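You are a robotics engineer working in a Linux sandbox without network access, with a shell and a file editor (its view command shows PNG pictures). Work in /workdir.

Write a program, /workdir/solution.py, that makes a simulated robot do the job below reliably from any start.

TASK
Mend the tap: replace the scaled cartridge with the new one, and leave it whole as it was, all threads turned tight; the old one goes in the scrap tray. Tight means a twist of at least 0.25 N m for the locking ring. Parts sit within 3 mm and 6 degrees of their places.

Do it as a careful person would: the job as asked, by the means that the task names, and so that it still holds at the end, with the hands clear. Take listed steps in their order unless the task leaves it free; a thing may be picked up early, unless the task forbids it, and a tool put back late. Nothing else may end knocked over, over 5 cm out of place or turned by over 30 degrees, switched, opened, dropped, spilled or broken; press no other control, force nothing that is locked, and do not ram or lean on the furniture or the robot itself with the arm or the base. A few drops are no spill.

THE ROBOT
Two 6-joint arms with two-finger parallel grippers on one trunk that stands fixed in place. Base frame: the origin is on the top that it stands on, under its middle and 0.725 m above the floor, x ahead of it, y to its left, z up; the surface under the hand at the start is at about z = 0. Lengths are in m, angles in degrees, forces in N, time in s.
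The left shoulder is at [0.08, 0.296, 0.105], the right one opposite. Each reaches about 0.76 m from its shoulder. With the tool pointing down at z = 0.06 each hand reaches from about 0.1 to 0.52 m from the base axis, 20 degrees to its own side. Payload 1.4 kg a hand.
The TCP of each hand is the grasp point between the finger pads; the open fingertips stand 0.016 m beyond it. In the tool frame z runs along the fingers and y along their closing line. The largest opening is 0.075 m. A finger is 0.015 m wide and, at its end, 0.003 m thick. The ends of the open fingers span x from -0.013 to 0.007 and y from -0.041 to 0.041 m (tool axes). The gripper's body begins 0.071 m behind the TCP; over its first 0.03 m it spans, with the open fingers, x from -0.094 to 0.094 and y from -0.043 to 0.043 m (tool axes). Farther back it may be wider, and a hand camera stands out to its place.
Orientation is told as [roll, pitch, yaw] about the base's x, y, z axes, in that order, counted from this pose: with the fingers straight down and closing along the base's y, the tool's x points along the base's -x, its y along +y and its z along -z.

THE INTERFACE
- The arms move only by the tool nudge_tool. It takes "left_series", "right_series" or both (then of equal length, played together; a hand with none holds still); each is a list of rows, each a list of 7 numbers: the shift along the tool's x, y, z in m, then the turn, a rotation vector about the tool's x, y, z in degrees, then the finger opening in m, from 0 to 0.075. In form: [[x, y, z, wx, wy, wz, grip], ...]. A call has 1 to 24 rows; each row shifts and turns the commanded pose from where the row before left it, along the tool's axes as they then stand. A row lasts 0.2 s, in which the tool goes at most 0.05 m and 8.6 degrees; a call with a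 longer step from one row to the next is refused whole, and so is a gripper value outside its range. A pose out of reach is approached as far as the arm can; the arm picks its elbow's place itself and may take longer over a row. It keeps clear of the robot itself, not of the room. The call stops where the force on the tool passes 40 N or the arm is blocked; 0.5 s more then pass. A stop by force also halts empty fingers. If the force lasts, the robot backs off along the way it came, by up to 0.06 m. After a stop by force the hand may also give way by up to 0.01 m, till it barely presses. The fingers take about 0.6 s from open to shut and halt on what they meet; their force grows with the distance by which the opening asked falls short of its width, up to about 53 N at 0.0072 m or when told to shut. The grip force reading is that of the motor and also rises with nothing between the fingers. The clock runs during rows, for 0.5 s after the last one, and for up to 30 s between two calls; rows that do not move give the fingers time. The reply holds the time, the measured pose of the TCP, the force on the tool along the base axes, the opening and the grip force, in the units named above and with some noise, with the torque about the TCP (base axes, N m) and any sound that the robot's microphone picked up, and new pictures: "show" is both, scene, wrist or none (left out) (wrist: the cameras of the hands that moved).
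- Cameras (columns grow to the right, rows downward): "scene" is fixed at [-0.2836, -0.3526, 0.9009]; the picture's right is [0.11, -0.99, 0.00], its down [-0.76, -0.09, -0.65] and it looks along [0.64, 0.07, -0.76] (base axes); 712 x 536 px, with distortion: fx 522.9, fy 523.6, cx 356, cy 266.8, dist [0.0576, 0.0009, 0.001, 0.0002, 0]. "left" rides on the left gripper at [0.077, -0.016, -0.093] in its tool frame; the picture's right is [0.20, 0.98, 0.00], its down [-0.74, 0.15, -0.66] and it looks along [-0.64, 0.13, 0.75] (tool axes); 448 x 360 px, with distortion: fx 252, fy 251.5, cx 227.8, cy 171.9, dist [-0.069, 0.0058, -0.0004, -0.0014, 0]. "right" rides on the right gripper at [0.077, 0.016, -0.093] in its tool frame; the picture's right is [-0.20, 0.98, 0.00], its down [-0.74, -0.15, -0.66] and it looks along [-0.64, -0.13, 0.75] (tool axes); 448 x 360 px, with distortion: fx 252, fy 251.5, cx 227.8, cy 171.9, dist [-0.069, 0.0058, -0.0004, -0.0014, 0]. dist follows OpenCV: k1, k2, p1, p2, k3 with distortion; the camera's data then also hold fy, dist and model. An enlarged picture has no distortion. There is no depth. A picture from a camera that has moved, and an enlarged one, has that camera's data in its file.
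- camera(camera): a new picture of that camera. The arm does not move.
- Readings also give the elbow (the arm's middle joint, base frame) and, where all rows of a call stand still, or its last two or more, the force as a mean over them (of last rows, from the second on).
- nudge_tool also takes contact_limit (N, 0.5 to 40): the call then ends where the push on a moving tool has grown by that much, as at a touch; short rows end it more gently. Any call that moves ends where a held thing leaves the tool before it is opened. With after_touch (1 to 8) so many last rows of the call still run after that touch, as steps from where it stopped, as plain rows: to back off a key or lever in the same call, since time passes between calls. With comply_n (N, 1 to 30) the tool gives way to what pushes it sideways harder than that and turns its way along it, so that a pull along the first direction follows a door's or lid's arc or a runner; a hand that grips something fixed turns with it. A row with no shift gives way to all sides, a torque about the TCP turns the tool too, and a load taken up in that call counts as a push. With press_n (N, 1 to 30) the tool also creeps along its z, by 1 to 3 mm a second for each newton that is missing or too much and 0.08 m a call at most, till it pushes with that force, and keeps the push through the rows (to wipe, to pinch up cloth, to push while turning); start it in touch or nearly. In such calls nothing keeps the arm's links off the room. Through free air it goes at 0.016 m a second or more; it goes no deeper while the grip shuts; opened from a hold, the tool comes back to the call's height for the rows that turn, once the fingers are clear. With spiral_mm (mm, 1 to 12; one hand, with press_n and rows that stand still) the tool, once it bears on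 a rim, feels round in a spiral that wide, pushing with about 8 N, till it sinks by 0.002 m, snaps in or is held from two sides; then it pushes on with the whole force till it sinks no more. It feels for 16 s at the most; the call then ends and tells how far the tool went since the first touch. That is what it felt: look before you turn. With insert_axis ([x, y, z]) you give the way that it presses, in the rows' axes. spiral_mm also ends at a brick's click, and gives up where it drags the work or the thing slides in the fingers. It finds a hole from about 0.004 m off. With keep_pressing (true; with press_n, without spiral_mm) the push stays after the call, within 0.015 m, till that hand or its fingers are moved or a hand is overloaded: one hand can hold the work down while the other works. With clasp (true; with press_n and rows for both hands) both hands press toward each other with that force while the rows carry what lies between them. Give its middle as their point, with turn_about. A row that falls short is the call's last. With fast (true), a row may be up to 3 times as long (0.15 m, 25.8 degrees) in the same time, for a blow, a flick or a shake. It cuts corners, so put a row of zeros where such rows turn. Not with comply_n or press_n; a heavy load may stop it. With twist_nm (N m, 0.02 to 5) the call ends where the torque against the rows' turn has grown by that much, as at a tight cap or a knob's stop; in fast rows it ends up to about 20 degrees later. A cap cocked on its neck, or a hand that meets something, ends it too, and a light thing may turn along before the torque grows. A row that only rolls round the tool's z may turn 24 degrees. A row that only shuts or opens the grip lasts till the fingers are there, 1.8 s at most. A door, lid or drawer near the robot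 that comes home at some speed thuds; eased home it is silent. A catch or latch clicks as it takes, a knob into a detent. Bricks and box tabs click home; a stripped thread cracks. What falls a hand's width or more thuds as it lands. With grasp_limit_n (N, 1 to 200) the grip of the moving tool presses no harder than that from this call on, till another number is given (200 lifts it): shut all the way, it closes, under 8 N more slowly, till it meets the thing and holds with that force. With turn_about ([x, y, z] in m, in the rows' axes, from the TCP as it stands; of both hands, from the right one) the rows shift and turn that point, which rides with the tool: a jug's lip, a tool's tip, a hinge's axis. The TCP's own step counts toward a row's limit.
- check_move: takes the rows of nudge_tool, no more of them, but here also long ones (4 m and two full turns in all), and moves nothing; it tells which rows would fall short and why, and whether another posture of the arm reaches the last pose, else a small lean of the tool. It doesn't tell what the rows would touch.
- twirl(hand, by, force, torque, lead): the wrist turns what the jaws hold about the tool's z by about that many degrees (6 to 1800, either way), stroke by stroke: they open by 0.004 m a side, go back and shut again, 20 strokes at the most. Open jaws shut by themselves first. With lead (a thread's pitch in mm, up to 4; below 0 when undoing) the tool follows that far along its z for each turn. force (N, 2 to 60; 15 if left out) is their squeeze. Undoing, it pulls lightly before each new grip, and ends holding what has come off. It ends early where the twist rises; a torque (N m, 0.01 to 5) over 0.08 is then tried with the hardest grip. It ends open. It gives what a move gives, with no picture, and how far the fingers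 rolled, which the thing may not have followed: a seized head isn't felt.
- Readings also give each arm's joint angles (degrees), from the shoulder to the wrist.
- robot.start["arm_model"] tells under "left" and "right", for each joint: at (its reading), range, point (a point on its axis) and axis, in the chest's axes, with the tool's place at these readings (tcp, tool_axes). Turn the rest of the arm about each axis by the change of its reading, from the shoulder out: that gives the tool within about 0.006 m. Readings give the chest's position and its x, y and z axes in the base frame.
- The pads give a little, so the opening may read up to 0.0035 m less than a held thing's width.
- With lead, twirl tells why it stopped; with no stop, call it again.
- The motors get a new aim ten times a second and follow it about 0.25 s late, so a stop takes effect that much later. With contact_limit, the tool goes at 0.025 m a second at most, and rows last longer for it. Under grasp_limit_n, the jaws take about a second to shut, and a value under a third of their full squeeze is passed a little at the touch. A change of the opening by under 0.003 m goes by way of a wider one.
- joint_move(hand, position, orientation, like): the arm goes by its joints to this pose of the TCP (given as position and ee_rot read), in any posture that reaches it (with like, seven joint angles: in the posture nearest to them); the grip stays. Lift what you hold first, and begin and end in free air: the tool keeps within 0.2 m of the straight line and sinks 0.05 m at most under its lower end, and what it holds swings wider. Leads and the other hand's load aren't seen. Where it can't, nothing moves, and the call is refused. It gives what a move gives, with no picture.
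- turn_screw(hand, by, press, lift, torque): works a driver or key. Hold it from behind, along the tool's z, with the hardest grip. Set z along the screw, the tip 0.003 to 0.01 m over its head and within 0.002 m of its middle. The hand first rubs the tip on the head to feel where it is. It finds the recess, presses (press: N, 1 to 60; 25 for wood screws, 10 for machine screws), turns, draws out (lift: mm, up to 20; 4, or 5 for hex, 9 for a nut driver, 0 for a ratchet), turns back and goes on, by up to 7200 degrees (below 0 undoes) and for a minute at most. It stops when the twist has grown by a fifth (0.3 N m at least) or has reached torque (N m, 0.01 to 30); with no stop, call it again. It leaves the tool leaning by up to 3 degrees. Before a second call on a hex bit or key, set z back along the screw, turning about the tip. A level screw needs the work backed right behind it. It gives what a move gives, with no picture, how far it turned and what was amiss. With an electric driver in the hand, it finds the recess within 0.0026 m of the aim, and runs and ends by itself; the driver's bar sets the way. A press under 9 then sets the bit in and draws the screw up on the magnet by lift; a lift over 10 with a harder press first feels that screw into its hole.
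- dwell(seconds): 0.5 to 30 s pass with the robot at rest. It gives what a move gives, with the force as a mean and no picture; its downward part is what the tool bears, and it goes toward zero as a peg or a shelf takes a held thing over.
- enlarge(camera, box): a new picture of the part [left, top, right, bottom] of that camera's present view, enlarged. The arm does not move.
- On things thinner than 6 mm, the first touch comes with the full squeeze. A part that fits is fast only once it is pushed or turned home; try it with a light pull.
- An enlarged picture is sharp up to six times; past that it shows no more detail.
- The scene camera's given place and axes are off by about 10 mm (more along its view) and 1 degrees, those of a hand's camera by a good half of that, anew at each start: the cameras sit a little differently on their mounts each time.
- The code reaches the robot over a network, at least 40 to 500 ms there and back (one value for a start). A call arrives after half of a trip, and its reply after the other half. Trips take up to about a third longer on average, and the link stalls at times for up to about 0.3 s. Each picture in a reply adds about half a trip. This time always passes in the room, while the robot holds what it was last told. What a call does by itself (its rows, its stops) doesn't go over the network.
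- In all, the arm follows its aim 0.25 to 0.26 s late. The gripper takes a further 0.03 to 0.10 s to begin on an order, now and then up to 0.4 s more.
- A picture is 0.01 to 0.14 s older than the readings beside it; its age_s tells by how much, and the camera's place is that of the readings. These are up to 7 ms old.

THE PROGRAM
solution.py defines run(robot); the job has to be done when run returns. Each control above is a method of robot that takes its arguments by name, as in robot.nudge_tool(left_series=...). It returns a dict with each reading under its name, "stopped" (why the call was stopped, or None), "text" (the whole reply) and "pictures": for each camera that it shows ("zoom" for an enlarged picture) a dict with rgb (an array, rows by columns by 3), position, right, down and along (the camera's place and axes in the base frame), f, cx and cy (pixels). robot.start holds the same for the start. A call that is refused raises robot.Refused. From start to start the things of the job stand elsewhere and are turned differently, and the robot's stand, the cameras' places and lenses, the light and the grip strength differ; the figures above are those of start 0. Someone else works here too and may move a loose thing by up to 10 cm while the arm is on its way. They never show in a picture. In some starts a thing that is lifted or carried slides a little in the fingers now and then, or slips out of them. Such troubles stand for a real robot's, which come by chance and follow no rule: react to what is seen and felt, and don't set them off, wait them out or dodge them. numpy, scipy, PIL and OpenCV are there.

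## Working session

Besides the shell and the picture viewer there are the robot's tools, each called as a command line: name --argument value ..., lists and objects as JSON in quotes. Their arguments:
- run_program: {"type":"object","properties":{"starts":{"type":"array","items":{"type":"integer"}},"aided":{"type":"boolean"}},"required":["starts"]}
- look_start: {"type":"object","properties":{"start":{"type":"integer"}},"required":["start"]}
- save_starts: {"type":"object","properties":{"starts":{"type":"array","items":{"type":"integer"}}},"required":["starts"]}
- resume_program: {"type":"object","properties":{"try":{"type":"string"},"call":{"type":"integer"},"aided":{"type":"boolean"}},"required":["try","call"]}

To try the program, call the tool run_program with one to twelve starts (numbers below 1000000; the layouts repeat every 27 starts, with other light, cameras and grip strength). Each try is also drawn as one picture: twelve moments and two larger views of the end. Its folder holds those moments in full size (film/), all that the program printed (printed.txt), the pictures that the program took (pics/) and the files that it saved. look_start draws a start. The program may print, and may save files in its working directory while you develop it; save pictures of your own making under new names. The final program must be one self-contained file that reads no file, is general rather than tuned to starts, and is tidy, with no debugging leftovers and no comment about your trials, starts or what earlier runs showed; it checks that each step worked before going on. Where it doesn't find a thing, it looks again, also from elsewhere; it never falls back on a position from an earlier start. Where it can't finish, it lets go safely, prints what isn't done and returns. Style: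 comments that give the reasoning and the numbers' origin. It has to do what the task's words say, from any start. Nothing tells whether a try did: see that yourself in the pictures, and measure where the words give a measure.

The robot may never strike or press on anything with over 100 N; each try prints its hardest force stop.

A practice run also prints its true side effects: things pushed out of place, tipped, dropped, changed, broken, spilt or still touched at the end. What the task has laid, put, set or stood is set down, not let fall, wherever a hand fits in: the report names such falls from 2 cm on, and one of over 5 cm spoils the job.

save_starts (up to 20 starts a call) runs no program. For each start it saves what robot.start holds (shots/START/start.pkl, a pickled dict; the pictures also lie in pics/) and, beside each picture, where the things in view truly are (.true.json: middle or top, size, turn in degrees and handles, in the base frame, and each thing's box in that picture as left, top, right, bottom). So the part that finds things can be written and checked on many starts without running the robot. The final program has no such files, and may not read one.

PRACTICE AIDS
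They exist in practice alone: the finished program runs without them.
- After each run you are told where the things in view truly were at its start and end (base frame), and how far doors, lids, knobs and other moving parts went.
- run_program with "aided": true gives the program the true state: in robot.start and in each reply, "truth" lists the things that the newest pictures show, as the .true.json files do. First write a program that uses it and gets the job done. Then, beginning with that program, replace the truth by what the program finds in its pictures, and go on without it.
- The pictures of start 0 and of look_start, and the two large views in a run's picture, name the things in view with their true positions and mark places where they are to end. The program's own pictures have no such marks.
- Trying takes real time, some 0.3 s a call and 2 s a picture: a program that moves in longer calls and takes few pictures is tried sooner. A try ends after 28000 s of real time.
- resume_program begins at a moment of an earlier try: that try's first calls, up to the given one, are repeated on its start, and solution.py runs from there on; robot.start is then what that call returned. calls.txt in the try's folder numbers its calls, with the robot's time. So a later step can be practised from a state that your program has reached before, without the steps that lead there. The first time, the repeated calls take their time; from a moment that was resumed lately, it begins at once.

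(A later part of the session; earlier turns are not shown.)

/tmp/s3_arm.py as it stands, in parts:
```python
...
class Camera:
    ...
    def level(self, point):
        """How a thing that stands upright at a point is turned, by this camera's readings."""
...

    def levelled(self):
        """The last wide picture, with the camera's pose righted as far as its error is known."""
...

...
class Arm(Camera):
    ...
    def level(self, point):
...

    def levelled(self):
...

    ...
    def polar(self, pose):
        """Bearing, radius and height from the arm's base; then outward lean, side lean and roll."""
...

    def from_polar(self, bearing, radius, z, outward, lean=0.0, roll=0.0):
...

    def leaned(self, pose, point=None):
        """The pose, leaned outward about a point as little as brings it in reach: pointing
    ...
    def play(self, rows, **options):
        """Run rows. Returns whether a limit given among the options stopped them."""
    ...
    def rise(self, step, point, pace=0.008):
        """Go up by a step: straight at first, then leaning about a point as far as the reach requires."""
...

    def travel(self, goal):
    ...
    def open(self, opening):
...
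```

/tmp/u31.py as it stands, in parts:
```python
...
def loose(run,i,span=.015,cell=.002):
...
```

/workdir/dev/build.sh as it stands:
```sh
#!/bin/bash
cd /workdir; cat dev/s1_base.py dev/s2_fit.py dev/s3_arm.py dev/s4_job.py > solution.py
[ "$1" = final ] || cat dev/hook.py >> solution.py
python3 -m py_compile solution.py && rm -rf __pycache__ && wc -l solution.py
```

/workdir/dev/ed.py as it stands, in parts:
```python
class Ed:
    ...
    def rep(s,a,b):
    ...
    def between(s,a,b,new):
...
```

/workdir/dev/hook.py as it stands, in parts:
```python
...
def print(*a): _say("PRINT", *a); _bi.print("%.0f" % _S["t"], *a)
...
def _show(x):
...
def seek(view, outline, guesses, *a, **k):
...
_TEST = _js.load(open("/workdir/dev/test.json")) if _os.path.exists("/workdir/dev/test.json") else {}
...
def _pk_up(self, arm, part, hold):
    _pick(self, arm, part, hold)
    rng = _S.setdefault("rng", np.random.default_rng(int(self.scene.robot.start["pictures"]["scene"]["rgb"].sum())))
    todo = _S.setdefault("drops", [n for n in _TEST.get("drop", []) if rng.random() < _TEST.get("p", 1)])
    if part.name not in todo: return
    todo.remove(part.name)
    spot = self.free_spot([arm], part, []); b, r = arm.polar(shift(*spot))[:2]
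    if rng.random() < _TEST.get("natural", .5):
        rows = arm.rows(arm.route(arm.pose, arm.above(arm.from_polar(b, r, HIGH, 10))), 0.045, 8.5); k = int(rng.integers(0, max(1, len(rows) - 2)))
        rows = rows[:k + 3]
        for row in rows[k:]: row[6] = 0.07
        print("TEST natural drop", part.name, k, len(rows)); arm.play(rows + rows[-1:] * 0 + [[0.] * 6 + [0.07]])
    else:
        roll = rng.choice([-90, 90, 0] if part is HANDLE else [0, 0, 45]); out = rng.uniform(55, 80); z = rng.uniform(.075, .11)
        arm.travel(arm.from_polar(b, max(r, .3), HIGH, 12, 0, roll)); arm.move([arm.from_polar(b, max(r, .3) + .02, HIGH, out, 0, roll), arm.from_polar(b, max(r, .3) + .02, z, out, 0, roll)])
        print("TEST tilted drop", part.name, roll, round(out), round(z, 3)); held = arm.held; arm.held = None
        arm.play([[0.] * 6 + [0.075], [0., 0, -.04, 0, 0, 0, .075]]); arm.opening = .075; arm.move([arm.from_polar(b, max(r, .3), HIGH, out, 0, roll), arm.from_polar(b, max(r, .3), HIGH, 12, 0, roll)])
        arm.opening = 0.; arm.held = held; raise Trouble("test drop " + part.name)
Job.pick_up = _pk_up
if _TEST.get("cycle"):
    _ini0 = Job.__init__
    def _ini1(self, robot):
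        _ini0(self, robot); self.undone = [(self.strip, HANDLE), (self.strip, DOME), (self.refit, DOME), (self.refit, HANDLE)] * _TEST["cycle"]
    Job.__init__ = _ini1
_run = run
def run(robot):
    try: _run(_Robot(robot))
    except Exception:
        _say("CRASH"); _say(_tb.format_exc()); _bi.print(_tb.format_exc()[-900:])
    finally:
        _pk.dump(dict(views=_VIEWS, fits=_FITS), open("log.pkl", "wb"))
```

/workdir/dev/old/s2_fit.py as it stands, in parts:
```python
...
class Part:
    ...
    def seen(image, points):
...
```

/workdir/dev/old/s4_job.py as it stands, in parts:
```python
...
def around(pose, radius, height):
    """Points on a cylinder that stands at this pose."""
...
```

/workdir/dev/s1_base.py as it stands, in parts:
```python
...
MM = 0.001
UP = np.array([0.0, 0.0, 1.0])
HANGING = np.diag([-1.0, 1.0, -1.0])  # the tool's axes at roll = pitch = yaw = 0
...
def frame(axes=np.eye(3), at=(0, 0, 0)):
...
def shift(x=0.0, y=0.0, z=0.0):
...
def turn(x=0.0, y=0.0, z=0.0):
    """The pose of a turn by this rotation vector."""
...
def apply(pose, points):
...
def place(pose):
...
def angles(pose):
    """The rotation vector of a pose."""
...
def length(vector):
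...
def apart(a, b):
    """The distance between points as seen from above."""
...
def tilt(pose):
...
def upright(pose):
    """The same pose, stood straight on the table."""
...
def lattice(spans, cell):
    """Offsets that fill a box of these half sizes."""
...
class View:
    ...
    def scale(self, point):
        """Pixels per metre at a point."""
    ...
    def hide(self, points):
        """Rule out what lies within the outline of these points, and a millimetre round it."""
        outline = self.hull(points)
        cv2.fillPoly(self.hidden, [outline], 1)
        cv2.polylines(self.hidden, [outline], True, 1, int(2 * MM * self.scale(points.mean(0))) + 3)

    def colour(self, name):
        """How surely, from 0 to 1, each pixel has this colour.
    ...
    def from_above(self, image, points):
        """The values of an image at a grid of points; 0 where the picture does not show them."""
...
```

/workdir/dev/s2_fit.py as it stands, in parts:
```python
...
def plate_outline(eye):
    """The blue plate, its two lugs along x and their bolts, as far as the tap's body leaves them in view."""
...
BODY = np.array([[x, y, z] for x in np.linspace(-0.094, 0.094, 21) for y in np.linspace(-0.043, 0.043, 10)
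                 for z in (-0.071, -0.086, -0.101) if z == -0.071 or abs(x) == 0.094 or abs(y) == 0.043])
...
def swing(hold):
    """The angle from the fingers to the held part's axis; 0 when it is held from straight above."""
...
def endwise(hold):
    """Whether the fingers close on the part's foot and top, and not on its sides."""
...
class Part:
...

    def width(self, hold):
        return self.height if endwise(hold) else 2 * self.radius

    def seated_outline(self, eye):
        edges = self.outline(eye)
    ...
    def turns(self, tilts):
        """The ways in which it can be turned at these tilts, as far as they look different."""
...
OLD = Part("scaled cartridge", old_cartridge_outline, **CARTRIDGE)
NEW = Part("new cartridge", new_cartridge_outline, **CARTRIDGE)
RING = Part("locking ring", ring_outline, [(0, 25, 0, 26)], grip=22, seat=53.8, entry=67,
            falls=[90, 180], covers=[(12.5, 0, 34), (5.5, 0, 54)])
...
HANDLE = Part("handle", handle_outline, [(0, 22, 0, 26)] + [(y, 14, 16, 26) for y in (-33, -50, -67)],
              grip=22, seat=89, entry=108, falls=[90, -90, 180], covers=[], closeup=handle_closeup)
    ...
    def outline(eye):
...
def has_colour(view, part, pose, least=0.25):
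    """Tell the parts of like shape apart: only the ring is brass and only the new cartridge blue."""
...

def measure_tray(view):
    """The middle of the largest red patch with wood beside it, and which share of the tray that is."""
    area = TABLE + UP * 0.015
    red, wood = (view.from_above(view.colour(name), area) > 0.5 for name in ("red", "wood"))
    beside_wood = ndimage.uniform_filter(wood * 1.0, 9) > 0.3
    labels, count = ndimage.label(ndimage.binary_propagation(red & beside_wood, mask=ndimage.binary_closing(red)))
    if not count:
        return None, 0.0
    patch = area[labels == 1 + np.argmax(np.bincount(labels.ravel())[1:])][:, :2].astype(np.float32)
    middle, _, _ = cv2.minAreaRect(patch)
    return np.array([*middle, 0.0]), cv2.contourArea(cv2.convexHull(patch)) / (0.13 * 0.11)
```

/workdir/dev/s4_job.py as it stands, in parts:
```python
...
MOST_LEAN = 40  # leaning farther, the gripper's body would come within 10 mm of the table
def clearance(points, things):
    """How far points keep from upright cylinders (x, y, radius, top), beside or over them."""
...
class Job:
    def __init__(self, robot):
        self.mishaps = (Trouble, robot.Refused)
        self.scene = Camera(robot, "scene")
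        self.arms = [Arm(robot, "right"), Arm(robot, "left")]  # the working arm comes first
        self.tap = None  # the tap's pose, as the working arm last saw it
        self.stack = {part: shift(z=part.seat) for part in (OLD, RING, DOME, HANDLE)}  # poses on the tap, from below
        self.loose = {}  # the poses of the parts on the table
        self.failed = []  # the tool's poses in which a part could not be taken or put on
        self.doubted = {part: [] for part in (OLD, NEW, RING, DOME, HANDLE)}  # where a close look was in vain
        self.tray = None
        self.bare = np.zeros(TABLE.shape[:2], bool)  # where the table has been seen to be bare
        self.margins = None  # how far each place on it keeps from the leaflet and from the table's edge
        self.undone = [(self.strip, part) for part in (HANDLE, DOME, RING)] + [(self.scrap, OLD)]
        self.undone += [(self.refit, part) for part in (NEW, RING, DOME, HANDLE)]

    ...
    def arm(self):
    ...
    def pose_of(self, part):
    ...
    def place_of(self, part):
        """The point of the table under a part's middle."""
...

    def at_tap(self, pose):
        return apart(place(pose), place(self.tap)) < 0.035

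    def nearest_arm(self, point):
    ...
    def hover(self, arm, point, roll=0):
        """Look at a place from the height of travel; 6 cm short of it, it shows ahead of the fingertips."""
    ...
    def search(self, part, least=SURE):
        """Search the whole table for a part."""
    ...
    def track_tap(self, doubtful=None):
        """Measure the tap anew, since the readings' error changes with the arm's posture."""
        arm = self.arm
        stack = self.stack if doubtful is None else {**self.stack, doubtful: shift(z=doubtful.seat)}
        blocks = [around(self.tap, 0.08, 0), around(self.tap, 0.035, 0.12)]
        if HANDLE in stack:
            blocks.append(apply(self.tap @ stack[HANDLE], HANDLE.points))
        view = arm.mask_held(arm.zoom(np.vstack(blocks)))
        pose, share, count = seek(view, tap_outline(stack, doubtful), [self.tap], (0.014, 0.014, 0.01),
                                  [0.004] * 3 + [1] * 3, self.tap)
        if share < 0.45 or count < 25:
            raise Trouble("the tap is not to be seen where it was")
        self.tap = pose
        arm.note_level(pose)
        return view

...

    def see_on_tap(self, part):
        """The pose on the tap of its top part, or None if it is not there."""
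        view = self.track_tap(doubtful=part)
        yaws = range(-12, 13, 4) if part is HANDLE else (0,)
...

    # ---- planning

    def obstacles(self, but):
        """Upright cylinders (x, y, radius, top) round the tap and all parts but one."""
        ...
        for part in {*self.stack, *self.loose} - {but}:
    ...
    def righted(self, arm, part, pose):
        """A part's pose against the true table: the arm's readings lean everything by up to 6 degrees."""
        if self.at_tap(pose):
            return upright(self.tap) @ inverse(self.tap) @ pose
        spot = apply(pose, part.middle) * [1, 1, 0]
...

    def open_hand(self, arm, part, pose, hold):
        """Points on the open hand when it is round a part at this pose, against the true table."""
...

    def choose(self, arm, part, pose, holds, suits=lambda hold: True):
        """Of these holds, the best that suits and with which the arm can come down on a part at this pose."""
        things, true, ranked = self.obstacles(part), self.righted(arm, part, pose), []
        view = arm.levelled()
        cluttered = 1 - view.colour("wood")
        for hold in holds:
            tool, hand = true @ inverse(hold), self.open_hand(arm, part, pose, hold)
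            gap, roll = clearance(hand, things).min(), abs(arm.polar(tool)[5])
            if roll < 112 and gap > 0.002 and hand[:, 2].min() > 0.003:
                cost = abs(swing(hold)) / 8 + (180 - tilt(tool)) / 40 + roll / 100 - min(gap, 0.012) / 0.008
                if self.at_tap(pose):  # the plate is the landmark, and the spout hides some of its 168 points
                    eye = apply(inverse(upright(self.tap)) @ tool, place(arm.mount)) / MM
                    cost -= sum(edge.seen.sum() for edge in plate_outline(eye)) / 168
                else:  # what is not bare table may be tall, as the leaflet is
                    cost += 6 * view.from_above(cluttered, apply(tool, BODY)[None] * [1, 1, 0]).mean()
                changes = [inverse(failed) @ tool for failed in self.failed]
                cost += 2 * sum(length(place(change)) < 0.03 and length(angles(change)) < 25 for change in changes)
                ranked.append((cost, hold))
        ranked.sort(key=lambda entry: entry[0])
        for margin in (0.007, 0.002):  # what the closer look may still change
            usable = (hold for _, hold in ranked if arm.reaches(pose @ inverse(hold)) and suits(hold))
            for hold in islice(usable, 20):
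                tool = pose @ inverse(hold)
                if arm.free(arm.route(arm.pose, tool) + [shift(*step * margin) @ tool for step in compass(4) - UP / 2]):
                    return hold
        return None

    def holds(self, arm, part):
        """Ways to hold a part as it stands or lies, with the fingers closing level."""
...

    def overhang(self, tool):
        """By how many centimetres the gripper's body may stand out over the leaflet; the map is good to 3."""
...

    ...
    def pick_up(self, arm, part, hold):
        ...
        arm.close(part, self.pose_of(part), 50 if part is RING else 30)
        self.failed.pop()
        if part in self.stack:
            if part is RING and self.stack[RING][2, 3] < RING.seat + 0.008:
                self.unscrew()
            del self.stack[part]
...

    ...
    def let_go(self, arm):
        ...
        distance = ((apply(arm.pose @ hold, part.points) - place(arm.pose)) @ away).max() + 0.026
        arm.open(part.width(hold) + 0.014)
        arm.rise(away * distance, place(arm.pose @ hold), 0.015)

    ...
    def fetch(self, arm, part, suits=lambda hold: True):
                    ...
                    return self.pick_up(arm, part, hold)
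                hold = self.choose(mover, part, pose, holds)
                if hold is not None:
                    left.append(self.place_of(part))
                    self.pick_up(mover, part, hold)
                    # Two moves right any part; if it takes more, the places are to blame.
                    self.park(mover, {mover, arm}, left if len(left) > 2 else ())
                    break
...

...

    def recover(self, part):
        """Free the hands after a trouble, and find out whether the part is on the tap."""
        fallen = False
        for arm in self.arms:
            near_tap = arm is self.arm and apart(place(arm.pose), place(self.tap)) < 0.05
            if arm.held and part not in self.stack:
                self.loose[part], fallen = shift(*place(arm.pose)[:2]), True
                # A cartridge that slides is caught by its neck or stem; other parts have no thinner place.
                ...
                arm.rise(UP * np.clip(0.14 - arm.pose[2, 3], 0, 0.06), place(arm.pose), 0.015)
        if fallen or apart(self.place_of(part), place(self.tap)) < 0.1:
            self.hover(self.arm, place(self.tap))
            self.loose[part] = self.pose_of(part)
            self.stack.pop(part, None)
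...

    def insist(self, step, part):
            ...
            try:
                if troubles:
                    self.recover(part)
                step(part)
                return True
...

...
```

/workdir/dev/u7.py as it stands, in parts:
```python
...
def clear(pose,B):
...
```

```bash
cd /workdir; mkdir -p dev/old24 && cp dev/s[1-4]_*.py dev/hook.py dev/old24/; cat dev/ed.py; cat > /tmp/e.py <<'E'
exec(open('/workdir/dev/ed.py').read())
e=Ed('s2_fit')
e.rep('''    def width(self, hold):
        return self.height if endwise(hold) else 2 * self.radius
''','''    def width(self, hold):
        """The width between the pads. Only a cartridge's stem lies more than 50 mm over a part's foot."""
        return self.height if endwise(hold) else 0.009 if inverse(hold)[2, 3] > 0.05 else 2 * self.radius
''')
e.rep('''def measure_tray(view):''','''def measure_seated(view, part, tap):
    """The pose of a part on the tap's axis, or None. Without it, the tap's edges match a third of its outline."""
    yaws = range(-12, 13, 4) if part is HANDLE else (0,)
    guesses = [tap @ shift(z=part.seat + 0.012) @ turn(z=yaw) for yaw in yaws]
    pose, share, count = seek(view, part.seated_outline, guesses, (0, 0, 0.016),
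                              [0.0006, 0.0006, 0.003, 0.7, 0.7, 4], tap)
    return pose if share > 0.45 and count > 20 and has_colour(view, part, pose) else None


def measure_askew(view, part, tap):
    """The pose of a hollow part that has fallen onto the stem, or None. The bare thread passes for half a ring."""
    guesses = [tap @ shift(z=part.entry) @ turn(*axis * angle) @ turned
               for axis in compass(12) for angle in (10, 26, 42) for turned in part.turns([0])[::2]]
    pose, share, count = seek(view, part.seated_outline, guesses, (0.012, 0.012, 0.018),
                              [0.003] * 3 + [6] * 3, tap, 0.003)
    return pose if share > 0.5 and count > 20 and has_colour(view, part, pose, 0.65) else None


def measure_perched(view, part, tap):
    """The pose of a cartridge that has fallen onto the tap, or None. The tap's own edges match up to 0.54 of it."""
    fits = []
    # The height of its middle, and its tilts: on the thread, on the body, on the spout and on the plate.
    for height, tilts in ((92, (0, 22, 45)), (83, (0, 22, 45, 68)), (70, (68, 90, 112)), (39, (0, 18)), (24, (80, 100))):
        if height == 39:  # from here on it is beside the body, whose rim would draw the outline
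            view.hide(around(tap @ shift(z=0.02), 0.028, 0.04))
        span = 0.04 if height > 80 else 0.072
        for angle in tilts:
            guesses = [tap @ shift(z=height * MM) @ turned @ shift(z=-part.height / 2) for turned in part.turns([angle])]
            fits.append(seek(view, part.outline, guesses, (span, span, 0), [0.004, 0.004, 0.008, 7, 7, 7], tap, 0.004))
    pose, share, count = max(fits, key=merit)
    return pose if share > 0.56 and count > 50 and has_colour(view, part, pose) else None


def measure_tray(view):''')
e=Ed('s1_base')
e.rep('''        cv2.polylines(self.hidden, [outline], True, 1, int(2 * MM * self.scale(points.mean(0))) + 3)
''','''        cv2.polylines(self.hidden, [outline], True, 1, int(2 * MM * self.scale(points.mean(0))) + 3)
        self.fields.clear()
''')
e=Ed('s4_job')
e.rep('''        self.failed = []  # the tool's''','''        self.fallen = False  # whether the part in hand has slipped, and has not been taken again
        self.failed = []  # the tool's''')
e.rep('''    def at_tap(self, pose):
        return apart(place(pose), place(self.tap)) < 0.035
''','''    def at_tap(self, part, pose):
        """Whether this is a pose on the tap; what has fallen onto the spout or the plate is far off the axis."""
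        return apart(place(pose), place(self.tap)) < (0.11 if part in self.stack else 0.035)
''')
e.rep("        if self.at_tap(pose):\n","        if self.at_tap(part, pose):\n")
e.rep('''        arm = self.arm
        stack = self.stack if doubtful is None''','''        arm = self.arm
        askew = (part for part, pose in self.stack.items() if tilt(pose) > 5 or apart(place(pose), UP) > 0.003)
        doubtful = next(askew, doubtful)
        stack = self.stack if doubtful is None''')
e.between('''    def see_on_tap(self, part):''','''    # ---- planning''','''    def see_on_tap(self, part, anyhow=False):
        """The pose on the tap of its top part, on the axis or else anyhow; None if it is not there."""
        view = self.track_tap(doubtful=part)
        pose = measure_seated(view, part, self.tap)
        if pose is None and anyhow:
            pose = (measure_perched if part in (OLD, NEW) else measure_askew)(view, part, self.tap)
        return None if pose is None else inverse(self.tap) @ pose

''')
E
python3 /tmp/e.py; grep -n "see_on_tap" -A3 dev/s4_job.py | sed -n 1,14p; grep -n "planning" -B3 -A3 dev/s4_job.py
```

```text
class Ed:
    def __init__(s,f): s.f='/workdir/dev/'+f+'.py'; s.s=open(s.f).read()
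    def rep(s,a,b):
        assert s.s.count(a)==1,(s.s.count(a),a); s.s=s.s.replace(a,b); s.save(); return s
    def between(s,a,b,new):
        i=s.s.index(a); j=s.s.index(b,i); s.s=s.s[:i]+new+s.s[j:]; s.save(); return s
    def save(s): open(s.f,'w').write(s.s)
247:    def see_on_tap(self, part, anyhow=False):
248-        """The pose on the tap of its top part, on the axis or else anyhow; None if it is not there."""
249-        view = self.track_tap(doubtful=part)
250-        pose = measure_seated(view, part, self.tap)
--
572:        seen = self.see_on_tap(RING)
573-        if seen is None:
574-            raise Trouble("the locking ring is not to be seen on the tap")
575-        self.stack[RING] = shift(z=seen[2, 3])
--
651:        seen = self.see_on_tap(part)
652-        if part in (DOME, HANDLE):  # the snap tells more than a picture of chrome does, but for the lever's bearing
653-            seated = self.arm.snapped and (seen is None or abs(angles(seen)[2]) < 4)
654-        else:
252-            pose = (measure_perched if part in (OLD, NEW) else measure_askew)(view, part, self.tap)
253-        return None if pose is None else inverse(self.tap) @ pose
254-
255:    # ---- planning
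256-
257-    def obstacles(self, but):
258-        """Upright cylinders (x, y, radius, top) round the tap and all parts but one."""
```

```bash
cd /workdir; cat > /tmp/e.py <<'E'
exec(open('/workdir/dev/ed.py').read())
e=Ed('s4_job')
e.between('''    def choose(self, arm, part, pose, holds''','''        ranked.sort(''','''    def choose(self, arm, part, pose, holds, suits=lambda hold: True):
        """Of these holds, the best that suits and with which the arm can come down on a part at this pose."""
        def astride(hold):  # with one finger in the tray and one outside, they would pinch its wall too
            pads = [lattice((0.005, 0.005, 0), 0.005) + [0, side * (part.width(hold) / 2 + 0.007), 0] for side in (1, -1)]
            return np.ptp(arm.wide.from_above(red, apply(pose @ inverse(hold), pads)).mean(1)) > 0.3

        things, true, ranked = self.obstacles(part), self.righted(arm, part, pose), []
        view = arm.levelled()
        cluttered, red = 1 - view.colour("wood"), view.colour("red")
        for hold in holds:
            tool, hand = true @ inverse(hold), self.open_hand(arm, part, pose, hold)
            gap, roll, lean = clearance(hand, things).min(), abs(arm.polar(tool)[5]), 180 - tilt(tool)
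            if roll > 112 or gap < 0.002 or hand[:, 2].min() < 0.003:
                continue
            cost = abs(swing(hold)) / 8 + lean / 40 + roll / 100 - min(gap, 0.012) / 0.008
            if self.at_tap(part, pose):
                # The plate is the landmark: a leaning hand loses sight of it, and the spout hides some of its 168 points.
                eye = apply(inverse(upright(self.tap)) @ tool, place(arm.mount)) / MM
                cost += max(lean - 10, 0) / 5 - sum(edge.seen.sum() for edge in plate_outline(eye)) / 168
            elif astride(hold):
                continue
            else:  # what is not bare table may be tall, as the leaflet is
                cost += 6 * view.from_above(cluttered, apply(tool, BODY)[None] * [1, 1, 0]).mean()
            changes = [inverse(failed) @ tool for failed in self.failed]
            cost += 2 * sum(length(place(change)) < 0.03 and length(angles(change)) < 25 for change in changes)
            ranked.append((cost, hold))
''')
e.between('''    def holds(self, arm, part):''','''    def overhang(''','''    def holds(self, arm, part, cramped=False):
        """Ways to hold a part as it stands or lies, with the fingers closing level.

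        A part that has rolled against something is cramped: it may have to be taken by its stem or by its ends.
        """
        pose = self.righted(arm, part, self.pose_of(part))
        lying, yaws = 45 < tilt(pose) < 135, range(0, 360, 15)
        lowest = 0.021  # of the TCP, for the fingertips to clear the table at any lean
        along = min(part.grip, 0.024) if lying else part.grip if tilt(pose) < 90 else part.height - 0.021
        grips = [shift(z=along) @ turn(y=lean) for lean in range(-180, 180, 10)]
        if lying and cramped and part in (OLD, NEW):  # either edge of the fingers passes 2 mm from the neck
            grips = [shift(z=0.055) @ turn(y=-90), shift(z=0.061) @ turn(y=50)]
        elif lying and (cramped or part is HANDLE):
            grips, lowest = [shift(z=part.height / 2) @ turn(x=lean) for lean in (90, -90)], 0.03
        elif part is HANDLE and tilt(pose) < 90:  # beside the lever
            yaws = (60, 75, 90, 105, 120, 255, 270, 285)
        elif part is HANDLE:  # along the lever and over it, to tip the handle about it
            yaws, lowest = (0, 180), 0.027
        askew = abs(np.sin(np.radians(2 * tilt(pose)))) / 2  # a part that leans may need the fingers to lean too
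        for yaw, grip in product(yaws, grips):
            tool = pose @ turn(z=yaw) @ grip @ frame(HANGING)
            tool[2, 3] = max(tool[2, 3], lowest)
            if tool[2, 2] < -np.cos(np.radians(MOST_LEAN + 5)) and abs(tool[2, 1]) < max(0.2, askew):
                yield inverse(tool) @ pose

''')
e.rep('''                hold = self.choose(mover, part, pose, holds)
                if hold is not None:
''','''                hold = self.choose(mover, part, pose, holds)
                if hold is None and (part not in (OLD, NEW) or tilt(pose) > 45):  # a grip 6 mm shallower still holds
                    holds = [shift(z=0.006) @ hold for hold in holds] + list(self.holds(mover, part, cramped=True))
                    hold = self.choose(mover, part, pose, holds)
                if hold is not None:
''')
e.rep("        arm.open(part.width(hold) + 0.014)\n        arm.rise(away","        arm.open(arm.width + 0.015)\n        arm.rise(away")
e.rep('''        self.failed.pop()
        if part in self.stack:
            if part is RING''','''        self.failed.pop()
        self.fallen = False
        if part in self.stack:
            if part is RING''')
e.rep('''    def recover(self, part):
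        """Free the hands after a trouble, and find out whether the part is on the tap."""
        fallen = False
''','''    def recover(self, part, roll=0):
        """Free the hands after a trouble, and look from this roll whether the part is on the tap."""
''')
e.rep("self.loose[part], fallen = shift(*place(arm.pose)[:2]), True","self.loose[part], self.fallen = shift(*place(arm.pose)[:2]), True")
e.rep('''        if fallen or apart(self.place_of(part), place(self.tap)) < 0.1:
            self.hover(self.arm, place(self.tap))
''','''        if self.fallen or apart(self.place_of(part), place(self.tap)) < 0.1:
            self.hover(self.arm, place(self.tap), roll)
''')
e.rep("            seen = self.see_on_tap(part)\n            if seen is not None:\n                self.stack[part] = seen","            seen = self.see_on_tap(part, anyhow=True)\n            if seen is not None:\n                self.stack[part] = seen")
e.rep('''                if troubles:
                    self.recover(part)
''','''                if troubles:
                    self.recover(part, (-50, 0, 50)[sum(troubles.values()) % 3])
''')
E
python3 /tmp/e.py; dev/build.sh; python3 - <<'E'
import glob,re,os
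# did the askew fallback ever decide outside recover?
for d in sorted(glob.glob('/workdir/runs/02[0-4]*')):
    if not os.path.exists(d+'/log.txt'): continue
    L=open(d+'/log.txt').read().split('\n');ctx=''
    for k,l in enumerate(L):
        if re.search('RECOVER|REGRIP_RING|PUT_ON',l): ctx=l.split()[1]
        if 'seated' in l and 'seated' in L[k-1] and ctx!='RECOVER': print(os.path.basename(d),ctx,L[k-1].split()[4],l.split()[4],L[k+1][:50])
E
```

```text
1972 solution.py
022_start189 REGRIP_RING 0.44/48 0.60/64  327.0     = <[ 0.7 -0.4 60.1][-1.9 -3.4  0.1]>
023_start206 PUT_ON 0.45/45 0.82/84  579.9  = <[-0.3  1.1 89.5][-1.3 -0.9  0.6]>
```

```bash
cd /workdir; cat > /tmp/e.py <<'E'
exec(open('/workdir/dev/ed.py').read())
e=Ed('s4_job')
e.rep('''    def see_on_tap(self, part, anyhow=False):
        """The pose on the tap of its top part, on the axis or else anyhow; None if it is not there."""''','''    def see_on_tap(self, part):
        """The pose on the tap of its top part, be it on the axis or not; None if it is not there."""''')
e.rep("        if pose is None and anyhow:\n","        if pose is None:\n")
e.rep("self.see_on_tap(part, anyhow=True)","self.see_on_tap(part)")
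e=Ed('hook')
e.rep('''    if part.name not in todo: return
    todo.remove(part.name)
''','''    if part.name not in todo or endwise(arm.hold) or abs(swing(arm.hold)) > 20: return
    todo.remove(part.name)
    if arm is self.arm and part in (OLD, NEW) and rng.random() < _TEST.get("overtap", 0):
        off = compass(360)[rng.integers(360)] * rng.uniform(.006, .04); foot = self.tap @ shift(*off + UP * rng.uniform(.07, .1))
        pose = shift(*place(foot) - place(arm.pose @ arm.hold)) @ arm.pose; b, r, z = arm.polar(pose)[:3]
        arm.travel(arm.leaned(arm.from_polar(b, r, z, 0, 0, arm.polar(arm.pose)[5])))
        print("TEST overtap drop", part.name, _show(off)); arm.play([[0.] * 6 + [0.07]] * 3)
    _S["cramp"] = 2 if rng.random() < _TEST.get("cramped", 0) else 0
''')
e.rep('''Job.pick_up = _pk_up
''','''Job.pick_up = _pk_up
_holds = Job.holds
def _hl(self, arm, part, cramped=False):
    if _S.get("cramp") and part is not HANDLE and part in self.loose and 45 < tilt(self.loose[part]) < 135:
        if not cramped: return []
        _S["cramp"] -= 2; print("TEST cramped", part.name)
    return _holds(self, arm, part, cramped)
Job.holds = _hl
if _TEST.get("steps"):
    _ini2 = Job.__init__
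    def _ini3(self, robot): _ini2(self, robot); self.undone = self.undone[:_TEST["steps"]]
    Job.__init__ = _ini3
''')
E
python3 /tmp/e.py; dev/build.sh; echo '{"drop":["cover dome","locking ring","scaled cartridge","scaled cartridge","new cartridge","new cartridge"],"p":0.85,"natural":0,"overtap":0.6,"cramped":1,"steps":5,"cap":1300}' > dev/test.json
```

```text
1989 solution.py
```

run_program --starts '[213,215,216,220,227,233,234,214]' --aided true

```text
start 213: the program ran to its end; ended at 1302 s after 789 calls; force stops 0; side effects: none; picture: runs/025_start213/film.png
truly, at the start (base frame, m): new cartridge middle [0.238, 0.249, 0.033], turned -137.0 degrees; cover dome middle [0.275, -0.05, 0.07], turned -90.0 degrees; tap handle middle [0.247, -0.05, 0.103], turned -90.0 degrees; leaflet middle [0.621, -0.159, 0.133], turned -72.0 degrees; scrap tray middle [0.196, -0.443, 0.011], turned -65.0 degrees
truly, at the end (base frame, m): new cartridge middle [0.266, -0.16, 0.024], turned 170.0 degrees; locking ring middle [0.405, -0.133, 0.013], turned 173.0 degrees; cover dome middle [0.328, -0.308, 0.018], turned 87.0 degrees; tap handle middle [0.283, -0.215, 0.013], turned -43.0 degrees; scrap tray middle [0.196, -0.443, 0.011], turned -65.0 degrees; leaflet middle [0.621, -0.159, 0.133], turned -72.0 degrees
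74 TEST tilted drop cover dome 0 67 0.094
78 Trouble: test drop cover dome.
92 TEST cramped cover dome
solution.py:1863: UserWarning: Gimbal lock detected. Setting third angle to zero since it is not possible to uniquely determine all angles.
  if isinstance(x, (list, tuple)): return "(" + ",".join(_show(i) for i in x[:4]) + ")"
solution.py:1894: UserWarning: Gimbal lock detected. Setting third angle to zero since it is not possible to uniquely determine all angles.
  if out is not None and not isinstance(out, View): _say("=", _show(out))
solution.py:1891: UserWarning: Gimbal lock detected. Setting third angle to zero since it is not possible to uniquely determine all angles.
  _say(name.upper(), *map(_show, a)); _S["depth"] += 1; _S.setdefault("stack", []).append(name)
277 TEST tilted drop locking ring 0 69 0.086
281 Trouble: test drop locking ring.
372 TEST cramped locking ring
379 Trouble: the locking ring is not where it was.
445 TEST overtap drop scaled cartridge [-33.5  -9.6   0. ]
447 Trouble: the scaled cartridge slipped.
670 Trouble: something keeps the hand from the scaled cartridge.
774 TEST tilted drop new cartridge 45 70 0.08
777 Trouble: test drop new cartridge.
806 TEST cramped new cartridge
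874 TEST overtap drop new cartridge [6.8 1.6 0. ]
876 Trouble: the new cartridge slipped.
982 Trouble: the new cartridge is not where it was.
1067 Trouble: the new cartridge is not where it was.
1126 Trouble: the new cartridge is not where it was.
1159 Trouble: the new cartridge is not where it was.
**k)
               ~^^^^^^^^^^^^^^^
  File "solution.py", line 1504, in pick_up
    arm.travel(over(clear))
    ~~~~~~~~~~^^^^^^^^^^^^^
  File "solution.py", line 1059, in travel
    self.move(self.route(self.pose, goal) or [goal])
    ~~~~~~~~~^^^^^^^^^^^^^^^^^^^^^^^^^^^^^^^^^^^^^^^
  File "solution.py", line 1041, in move
    return self.play(self.rows(poses, step, 8.5), **options)
           ~~~~~~~~~^^^^^^^^^^^^^^^^^^^^^^^^^^^^^^^^^^^^^^^^
  File "solution.py", line 1028, in play
    self.reply = self.robot.nudge_tool(**{self.name + "_series": rows[first:first + 24]}, **options)
                 ~~~~~~~~~~~~~~~~~~~~~^^^^^^^^^^^^^^^^^^^^^^^^^^^^^^^^^^^^^^^^^^^^^^^^^^^^^^^^^^^^^^
  File "solution.py", line 1870, in call
    if _S["t"] > _TEST.get("cap", 2200): raise RuntimeError("time cap")
                                         ^^^^^^^^^^^^^^^^^^^^^^^^^^^^^^
RuntimeError: time cap

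start 215: the program ran to its end; ended at 1090 s after 730 calls; force stops 0; side effects: none; picture: runs/025_start215/film.png
truly, at the start (base frame, m): new cartridge middle [0.213, -0.01, 0.033], turned -130.0 degrees; cover dome middle [0.371, -0.194, 0.07], turned -45.0 degrees; tap handle middle [0.351, -0.214, 0.103], turned -45.0 degrees; scrap tray top [0.496, -0.534, 0.004], turned -54.0 degrees; leaflet middle [0.592, 0.052, 0.133], turned -58.0 degrees; scrap tray middle [0.496, -0.534, 0.011], turned -54.0 degrees
truly, at the end (base frame, m): new cartridge middle [0.371, -0.194, 0.075], turned -72.0 degrees; locking ring middle [0.316, -0.495, 0.013], turned 177.0 degrees; cover dome middle [0.246, -0.109, 0.018], turned -33.0 degrees; tap handle middle [0.296, -0.382, 0.013], turned -74.0 degrees; scaled cartridge middle [0.508, -0.523, 0.022], turned 152.0 degrees; scrap tray top [0.499, -0.536, 0.004], turned -54.0 degrees; leaflet middle [0.592, 0.052, 0.133], turned -58.0 degrees; scrap tray middle [0.499, -0.536, 0.011], turned -54.0 degrees
72 TEST tilted drop cover dome 0 57 0.099
76 Trouble: test drop cover dome.
98 Trouble: the cover dome is not where it was.
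160 TEST cramped cover dome
solution.py:1863: UserWarning: Gimbal lock detected. Setting third angle to zero since it is not possible to uniquely determine all angles.
  if isinstance(x, (list, tuple)): return "(" + ",".join(_show(i) for i in x[:4]) + ")"
solution.py:1894: UserWarning: Gimbal lock detected. Setting third angle to zero since it is not possible to uniquely determine all angles.
  if out is not None and not isinstance(out, View): _say("=", _show(out))
solution.py:1891: UserWarning: Gimbal lock detected. Setting third angle to zero since it is not possible to uniquely determine all angles.
  _say(name.upper(), *map(_show, a)); _S["depth"] += 1; _S.setdefault("stack", []).append(name)
196 Trouble: the right hand was stopped: stopped in row 1 (right hand): the arm was blocked (forearm on something outside); the commanded pose is now the measured one.
254 Trouble: something keeps the hand from the cover dome.
411 TEST tilted drop locking ring 45 79 0.091
415 Trouble: test drop locking ring.
436 TEST cramped locking ring
534 TEST overtap drop scaled cartridge [ 18.8 -34.    0. ]
535 Trouble: the scaled cartridge slipped.
729 TEST overtap drop new cartridge [-7.3 37.4  0. ]
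731 Trouble: the new cartridge slipped.
816 Trouble: something keeps the hand from the new cartridge.
855 Trouble: the new cartridge slipped.
1006 TEST tilted drop new cartridge 45 55 0.097
1009 Trouble: test drop new cartridge.
1090 The tap is mended.

start 216: the program ran to its end; ended at 1025 s after 694 calls; force stops 0; side effects: none; picture: runs/025_start216/film.png
truly, at the start (base frame, m): new cartridge middle [0.151, 0.062, 0.033], turned -75.0 degrees; cover dome middle [0.301, -0.124, 0.07], turned -45.0 degrees; tap handle middle [0.281, -0.144, 0.103], turned -45.0 degrees; scrap tray top [0.433, -0.524, 0.004], turned -76.0 degrees; scrap tray middle [0.433, -0.524, 0.011], turned -76.0 degrees; leaflet middle [0.557, 0.132, 0.133], turned -34.0 degrees
truly, at the end (base frame, m): new cartridge middle [0.301, -0.123, 0.075], turned -130.0 degrees; locking ring middle [0.437, -0.224, 0.013], turned 146.0 degrees; cover dome middle [0.31, -0.394, 0.018], turned -169.0 degrees; tap handle middle [0.301, -0.287, 0.013], turned -71.0 degrees; scaled cartridge middle [0.427, -0.537, 0.022], turned 146.0 degrees; scrap tray top [0.433, -0.524, 0.004], turned -76.0 degrees; scrap tray middle [0.433, -0.524, 0.011], turned -76.0 degrees; leaflet middle [0.557, 0.132, 0.133], turned -34.0 degrees
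68 TEST tilted drop cover dome 0 58 0.076
72 Trouble: test drop cover dome.
227 TEST tilted drop locking ring 0 60 0.104
230 Trouble: test drop locking ring.
301 TEST tilted drop scaled cartridge 45 57 0.091
304 Trouble: test drop scaled cartridge.
349 TEST cramped scaled cartridge
solution.py:1863: UserWarning: Gimbal lock detected. Setting third angle to zero since it is not possible to uniquely determine all angles.
  if isinstance(x, (list, tuple)): return "(" + ",".join(_show(i) for i in x[:4]) + ")"
425 TEST tilted drop scaled cartridge 0 64 0.092
429 Trouble: test drop scaled cartridge.
453 TEST cramped scaled cartridge
589 Trouble: the hands cannot get at the scaled cartridge.
680 Trouble: the new cartridge is not where it was.
719 TEST tilted drop new cartridge 0 66 0.101
723 Trouble: test drop new cartridge.
756 TEST cramped new cartridge
822 TEST overtap drop new cartridge [-28.4  -2.5   0. ]
824 Trouble: the new cartridge slipped.
872 Trouble: something keeps the hand from the new cartridge.
solution.py:1894: UserWarning: Gimbal lock detected. Setting third angle to zero since it is not possible to uniquely determine all angles.
  if out is not None and not isinstance(out, View): _say("=", _show(out))
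solution.py:1891: UserWarning: Gimbal lock detected. Setting third angle to zero since it is not possible to uniquely determine all angles.
  _say(name.upper(), *map(_show, a)); _S["depth"] += 1; _S.setdefault("stack", []).append(name)
1025 The tap is mended.

start 220: the program ran to its end; ended at 555 s after 248 calls; force stops 0; side effects: none; picture: runs/025_start220/film.png
truly, at the start (base frame, m): new cartridge middle [0.103, -0.064, 0.033], turned 162.0 degrees; cover dome middle [0.371, -0.194, 0.07], turned -45.0 degrees; tap handle middle [0.351, -0.214, 0.103], turned -45.0 degrees; scrap tray top [0.553, -0.442, 0.004], turned -63.0 degrees; scrap tray middle [0.553, -0.442, 0.011], turned -63.0 degrees; leaflet middle [0.614, 0.06, 0.133], turned -49.0 degrees
truly, at the end (base frame, m): new cartridge middle [0.103, -0.064, 0.033], turned 162.0 degrees; cover dome middle [0.371, -0.194, 0.07], turned -45.0 degrees; tap handle middle [0.279, -0.162, 0.018], turned -88.0 degrees; scaled cartridge middle [0.371, -0.194, 0.075], turned -45.0 degrees; scrap tray top [0.553, -0.442, 0.004], turned -63.0 degrees; leaflet middle [0.614, 0.06, 0.133], turned -49.0 degrees; scrap tray middle [0.553, -0.442, 0.011], turned -63.0 degrees
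100 Trouble: the handle slipped.
solution.py:1863: UserWarning: Gimbal lock detected. Setting third angle to zero since it is not possible to uniquely determine all angles.
  if isinstance(x, (list, tuple)): return "(" + ",".join(_show(i) for i in x[:4]) + ")"
171 Trouble: something keeps the hand from the handle.
209 Trouble: the handle is not where it was.
250 Trouble: something keeps the hand from the handle.
292 Trouble: something keeps the hand from the handle.
298 Trouble: the hands cannot get at the handle.
388 Trouble: something keeps the hand from the handle.
428 Trouble: the handle is not where it was.
434 Trouble: the hands cannot get at the handle.
526 Trouble: something keeps the hand from the handle.
555 Not done: strip the handle.
555 Not done: strip the cover dome.
555 Not done: strip the locking ring.
555 Not done: scrap the scaled cartridge.
555 Not done: refit the new cartridge.

start 227: the program ran to its end; ended at 1301 s after 838 calls; force stops 1, the hardest at 42 N; side effects: none; picture: runs/025_start227/film.png
truly, at the start (base frame, m): new cartridge middle [0.019, -0.114, 0.033], turned 5.0 degrees; cover dome middle [0.125, -0.15, 0.07], turned 90.0 degrees; tap handle middle [0.153, -0.15, 0.103], turned 90.0 degrees; scrap tray top [0.308, 0.235, 0.004], turned 117.0 degrees; scrap tray middle [0.308, 0.235, 0.011], turned 117.0 degrees
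truly, at the end (base frame, m): new cartridge middle [0.11, -0.272, 0.018], turned -121.0 degrees; locking ring middle [0.285, -0.443, 0.013], turned -143.0 degrees; cover dome middle [0.32, -0.316, 0.018], turned -130.0 degrees; tap handle middle [0.338, -0.197, 0.013], turned 99.0 degrees; scaled cartridge middle [0.308, 0.232, 0.037], turned 5.0 degrees; scrap tray top [0.308, 0.235, 0.004], turned 117.0 degrees; scrap tray middle [0.308, 0.235, 0.011], turned 117.0 degrees; leaflet middle [-0.175, -0.039, 0.133], turned 86.0 degrees
er dome 45 68 0.079
82 Trouble: test drop cover dome.
100 TEST cramped cover dome
solution.py:1863: UserWarning: Gimbal lock detected. Setting third angle to zero since it is not possible to uniquely determine all angles.
  if isinstance(x, (list, tuple)): return "(" + ",".join(_show(i) for i in x[:4]) + ")"
287 TEST tilted drop locking ring 0 63 0.099
290 Trouble: test drop locking ring.
390 TEST cramped locking ring
solution.py:1894: UserWarning: Gimbal lock detected. Setting third angle to zero since it is not possible to uniquely determine all angles.
  if out is not None and not isinstance(out, View): _say("=", _show(out))
solution.py:1891: UserWarning: Gimbal lock detected. Setting third angle to zero since it is not possible to uniquely determine all angles.
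  _say(name.upper(), *map(_show, a)); _S["depth"] += 1; _S.setdefault("stack", []).append(name)
487 Trouble: the right hand was stopped: stopped in row 10 (right hand): the force on the tool passed its limit at 42 N (the readings are from after the stop); the commanded pose is now the measured one.
538 TEST tilted drop scaled cartridge 0 78 0.098
542 Trouble: test drop scaled cartridge.
576 TEST cramped scaled cartridge
645 Trouble: the scaled cartridge slipped.
755 TEST overtap drop new cartridge [9.8 6.1 0. ]
756 Trouble: the new cartridge slipped.
791 TEST overtap drop new cartridge [-14.2   6.6   0. ]
792 Trouble: the new cartridge slipped.
936 Trouble: the hands cannot get at the new cartridge.
1080 Trouble: the hands cannot get at the new cartridge.
1221 Trouble: the hands cannot get at the new cartridge.
                                                    ~~~~~~~~~~~~~~~^^^^^^^^^^^
  File "solution.py", line 1175, in look_round
    self.look(camera)
    ~~~~~~~~~^^^^^^^^
  File "solution.py", line 1154, in look
    view = camera.look()
  File "solution.py", line 828, in look
    self.wide = self.shoot()
                ~~~~~~~~~~^^
  File "solution.py", line 1912, in g
    v = f(self, box)
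  File "solution.py", line 889, in shoot
    view = super().shoot(box)
  File "solution.py", line 1912, in g
    v = f(self, box)
  File "solution.py", line 823, in shoot
    return View(self.robot.camera(camera=self.name)["pictures"][self.name])
                ~~~~~~~~~~~~~~~~~^^^^^^^^^^^^^^^^^^
  File "solution.py", line 1870, in call
    if _S["t"] > _TEST.get("cap", 2200): raise RuntimeError("time cap")
                                         ^^^^^^^^^^^^^^^^^^^^^^^^^^^^^^
RuntimeError: time cap

start 233: the program ran to its end; ended at 1362 s after 734 calls; force stops 0; side effects: none; picture: runs/025_start233/film.png
truly, at the start (base frame, m): new cartridge middle [0.191, -0.017, 0.033], turned -34.0 degrees; cover dome middle [0.275, -0.05, 0.07], turned -90.0 degrees; tap handle middle [0.247, -0.05, 0.103], turned -90.0 degrees; scrap tray top [0.153, -0.484, 0.004], turned -119.0 degrees; leaflet middle [0.552, 0.015, 0.133], turned -103.0 degrees; scrap tray middle [0.153, -0.484, 0.011], turned -119.0 degrees
truly, at the end (base frame, m): new cartridge middle [0.191, -0.017, 0.033], turned -34.0 degrees; locking ring middle [0.339, -0.468, 0.013], turned -48.0 degrees; cover dome middle [0.329, -0.331, 0.028], turned -6.0 degrees; tap handle middle [0.284, -0.206, 0.013], turned -102.0 degrees; scaled cartridge middle [0.363, -0.298, 0.018], turned -91.0 degrees; scrap tray top [0.153, -0.484, 0.004], turned -119.0 degrees; scrap tray middle [0.153, -0.484, 0.011], turned -119.0 degrees; leaflet middle [0.552, 0.015, 0.133], turned -103.0 degrees
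66 TEST tilted drop cover dome 0 77 0.088
70 Trouble: test drop cover dome.
92 Trouble: the cover dome is not where it was.
153 TEST cramped cover dome
solution.py:1863: UserWarning: Gimbal lock detected. Setting third angle to zero since it is not possible to uniquely determine all angles.
  if isinstance(x, (list, tuple)): return "(" + ",".join(_show(i) for i in x[:4]) + ")"
solution.py:1894: UserWarning: Gimbal lock detected. Setting third angle to zero since it is not possible to uniquely determine all angles.
  if out is not None and not isinstance(out, View): _say("=", _show(out))
solution.py:1891: UserWarning: Gimbal lock detected. Setting third angle to zero since it is not possible to uniquely determine all angles.
  _say(name.upper(), *map(_show, a)); _S["depth"] += 1; _S.setdefault("stack", []).append(name)
376 TEST tilted drop locking ring 0 64 0.083
380 Trouble: test drop locking ring.
437 TEST cramped locking ring
521 Trouble: the scaled cartridge slipped.
558 TEST tilted drop scaled cartridge 0 67 0.096
562 Trouble: test drop scaled cartridge.
588 TEST cramped scaled cartridge
700 Trouble: the hands cannot get at the scaled cartridge.
849 Trouble: the hands cannot get at the scaled cartridge.
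= f(self, *a, **k)
               ~^^^^^^^^^^^^^^^
  File "solution.py", line 1182, in lookout
    arm.travel(pose)
    ~~~~~~~~~~^^^^^^
  File "solution.py", line 1059, in travel
    self.move(self.route(self.pose, goal) or [goal])
    ~~~~~~~~~^^^^^^^^^^^^^^^^^^^^^^^^^^^^^^^^^^^^^^^
  File "solution.py", line 1041, in move
    return self.play(self.rows(poses, step, 8.5), **options)
           ~~~~~~~~~^^^^^^^^^^^^^^^^^^^^^^^^^^^^^^^^^^^^^^^^
  File "solution.py", line 1028, in play
    self.reply = self.robot.nudge_tool(**{self.name + "_series": rows[first:first + 24]}, **options)
                 ~~~~~~~~~~~~~~~~~~~~~^^^^^^^^^^^^^^^^^^^^^^^^^^^^^^^^^^^^^^^^^^^^^^^^^^^^^^^^^^^^^^
  File "solution.py", line 1870, in call
    if _S["t"] > _TEST.get("cap", 2200): raise RuntimeError("time cap")
                                         ^^^^^^^^^^^^^^^^^^^^^^^^^^^^^^
RuntimeError: time cap

start 234: the program ran to its end; ended at 737 s after 587 calls; force stops 0; side effects: none; picture: runs/025_start234/film.png
truly, at the start (base frame, m): new cartridge middle [0.362, 0.307, 0.033], turned 7.0 degrees; cover dome middle [0.275, -0.05, 0.07], turned -90.0 degrees; tap handle middle [0.247, -0.05, 0.103], turned -90.0 degrees; scrap tray middle [0.215, -0.495, 0.011], turned -123.0 degrees; leaflet middle [0.59, 0.041, 0.133], turned -91.0 degrees
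truly, at the end (base frame, m): new cartridge middle [0.276, -0.05, 0.075], turned -140.0 degrees; locking ring middle [0.389, -0.138, 0.013], turned 177.0 degrees; cover dome middle [0.338, -0.329, 0.018], turned 68.0 degrees; tap handle middle [0.283, -0.206, 0.013], turned -104.0 degrees; scaled cartridge middle [0.222, -0.505, 0.037], turned 164.0 degrees; scrap tray top [0.219, -0.495, 0.004], turned -121.0 degrees; scrap tray middle [0.219, -0.495, 0.011], turned -121.0 degrees; leaflet middle [0.59, 0.041, 0.133], turned -91.0 degrees
93 TEST tilted drop cover dome 45 58 0.107
96 Trouble: test drop cover dome.
147 TEST cramped cover dome
solution.py:1863: UserWarning: Gimbal lock detected. Setting third angle to zero since it is not possible to uniquely determine all angles.
  if isinstance(x, (list, tuple)): return "(" + ",".join(_show(i) for i in x[:4]) + ")"
solution.py:1894: UserWarning: Gimbal lock detected. Setting third angle to zero since it is not possible to uniquely determine all angles.
  if out is not None and not isinstance(out, View): _say("=", _show(out))
solution.py:1891: UserWarning: Gimbal lock detected. Setting third angle to zero since it is not possible to uniquely determine all angles.
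  _say(name.upper(), *map(_show, a)); _S["depth"] += 1; _S.setdefault("stack", []).append(name)
356 TEST tilted drop locking ring 0 75 0.084
360 Trouble: test drop locking ring.
419 TEST cramped locking ring
503 TEST overtap drop scaled cartridge [-17.6 -17.6   0. ]
505 Trouble: the scaled cartridge slipped.
614 TEST tilted drop new cartridge 45 73 0.076
618 Trouble: test drop new cartridge.
647 TEST cramped new cartridge
737 The tap is mended.

start 214: the program ran to its end; ended at 1327 s after 625 calls; force stops 0; side effects: none; picture: runs/025_start214/film.png
truly, at the start (base frame, m): new cartridge middle [0.187, 0.115, 0.033], turned 177.0 degrees; cover dome middle [0.23, -0.053, 0.07], turned -45.0 degrees; tap handle middle [0.21, -0.073, 0.103], turned -45.0 degrees; scrap tray top [0.351, -0.461, 0.004], turned -49.0 degrees; scrap tray middle [0.351, -0.461, 0.011], turned -49.0 degrees; leaflet middle [0.46, 0.103, 0.133], turned -40.0 degrees
truly, at the end (base frame, m): new cartridge middle [0.187, 0.115, 0.033], turned 177.0 degrees; cover dome middle [0.329, -0.302, 0.018], turned 14.0 degrees; tap handle middle [0.276, -0.198, 0.013], turned -78.0 degrees; scrap tray top [0.351, -0.461, 0.004], turned -49.0 degrees; scrap tray middle [0.351, -0.461, 0.011], turned -49.0 degrees; leaflet middle [0.469, -0.168, 0.05], turned -47.0 degrees
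76 TEST tilted drop cover dome 0 66 0.1
80 Trouble: test drop cover dome.
136 TEST cramped cover dome
solution.py:1863: UserWarning: Gimbal lock detected. Setting third angle to zero since it is not possible to uniquely determine all angles.
  if isinstance(x, (list, tuple)): return "(" + ",".join(_show(i) for i in x[:4]) + ")"
solution.py:1894: UserWarning: Gimbal lock detected. Setting third angle to zero since it is not possible to uniquely determine all angles.
  if out is not None and not isinstance(out, View): _say("=", _show(out))
solution.py:1891: UserWarning: Gimbal lock detected. Setting third angle to zero since it is not possible to uniquely determine all angles.
  _say(name.upper(), *map(_show, a)); _S["depth"] += 1; _S.setdefault("stack", []).append(name)
306 TEST tilted drop locking ring 0 58 0.093
309 Trouble: test drop locking ring.
378 TEST tilted drop scaled cartridge 0 63 0.078
382 Trouble: test drop scaled cartridge.
404 TEST cramped scaled cartridge
1187 Trouble: the scaled cartridge was not found.
                                                    ~~~~~~~~~~~~~~~^^^^^^^^^^^
  File "solution.py", line 1175, in look_round
    self.look(camera)
    ~~~~~~~~~^^^^^^^^
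  File "solution.py", line 1154, in look
    view = camera.look()
  File "solution.py", line 828, in look
    self.wide = self.shoot()
                ~~~~~~~~~~^^
  File "solution.py", line 1912, in g
    v = f(self, box)
  File "solution.py", line 889, in shoot
    view = super().shoot(box)
  File "solution.py", line 1912, in g
    v = f(self, box)
  File "solution.py", line 823, in shoot
    return View(self.robot.camera(camera=self.name)["pictures"][self.name])
                ~~~~~~~~~~~~~~~~~^^^^^^^^^^^^^^^^^^
  File "solution.py", line 1870, in call
    if _S["t"] > _TEST.get("cap", 2200): raise RuntimeError("time cap")
                                         ^^^^^^^^^^^^^^^^^^^^^^^^^^^^^^
RuntimeError: time cap
```

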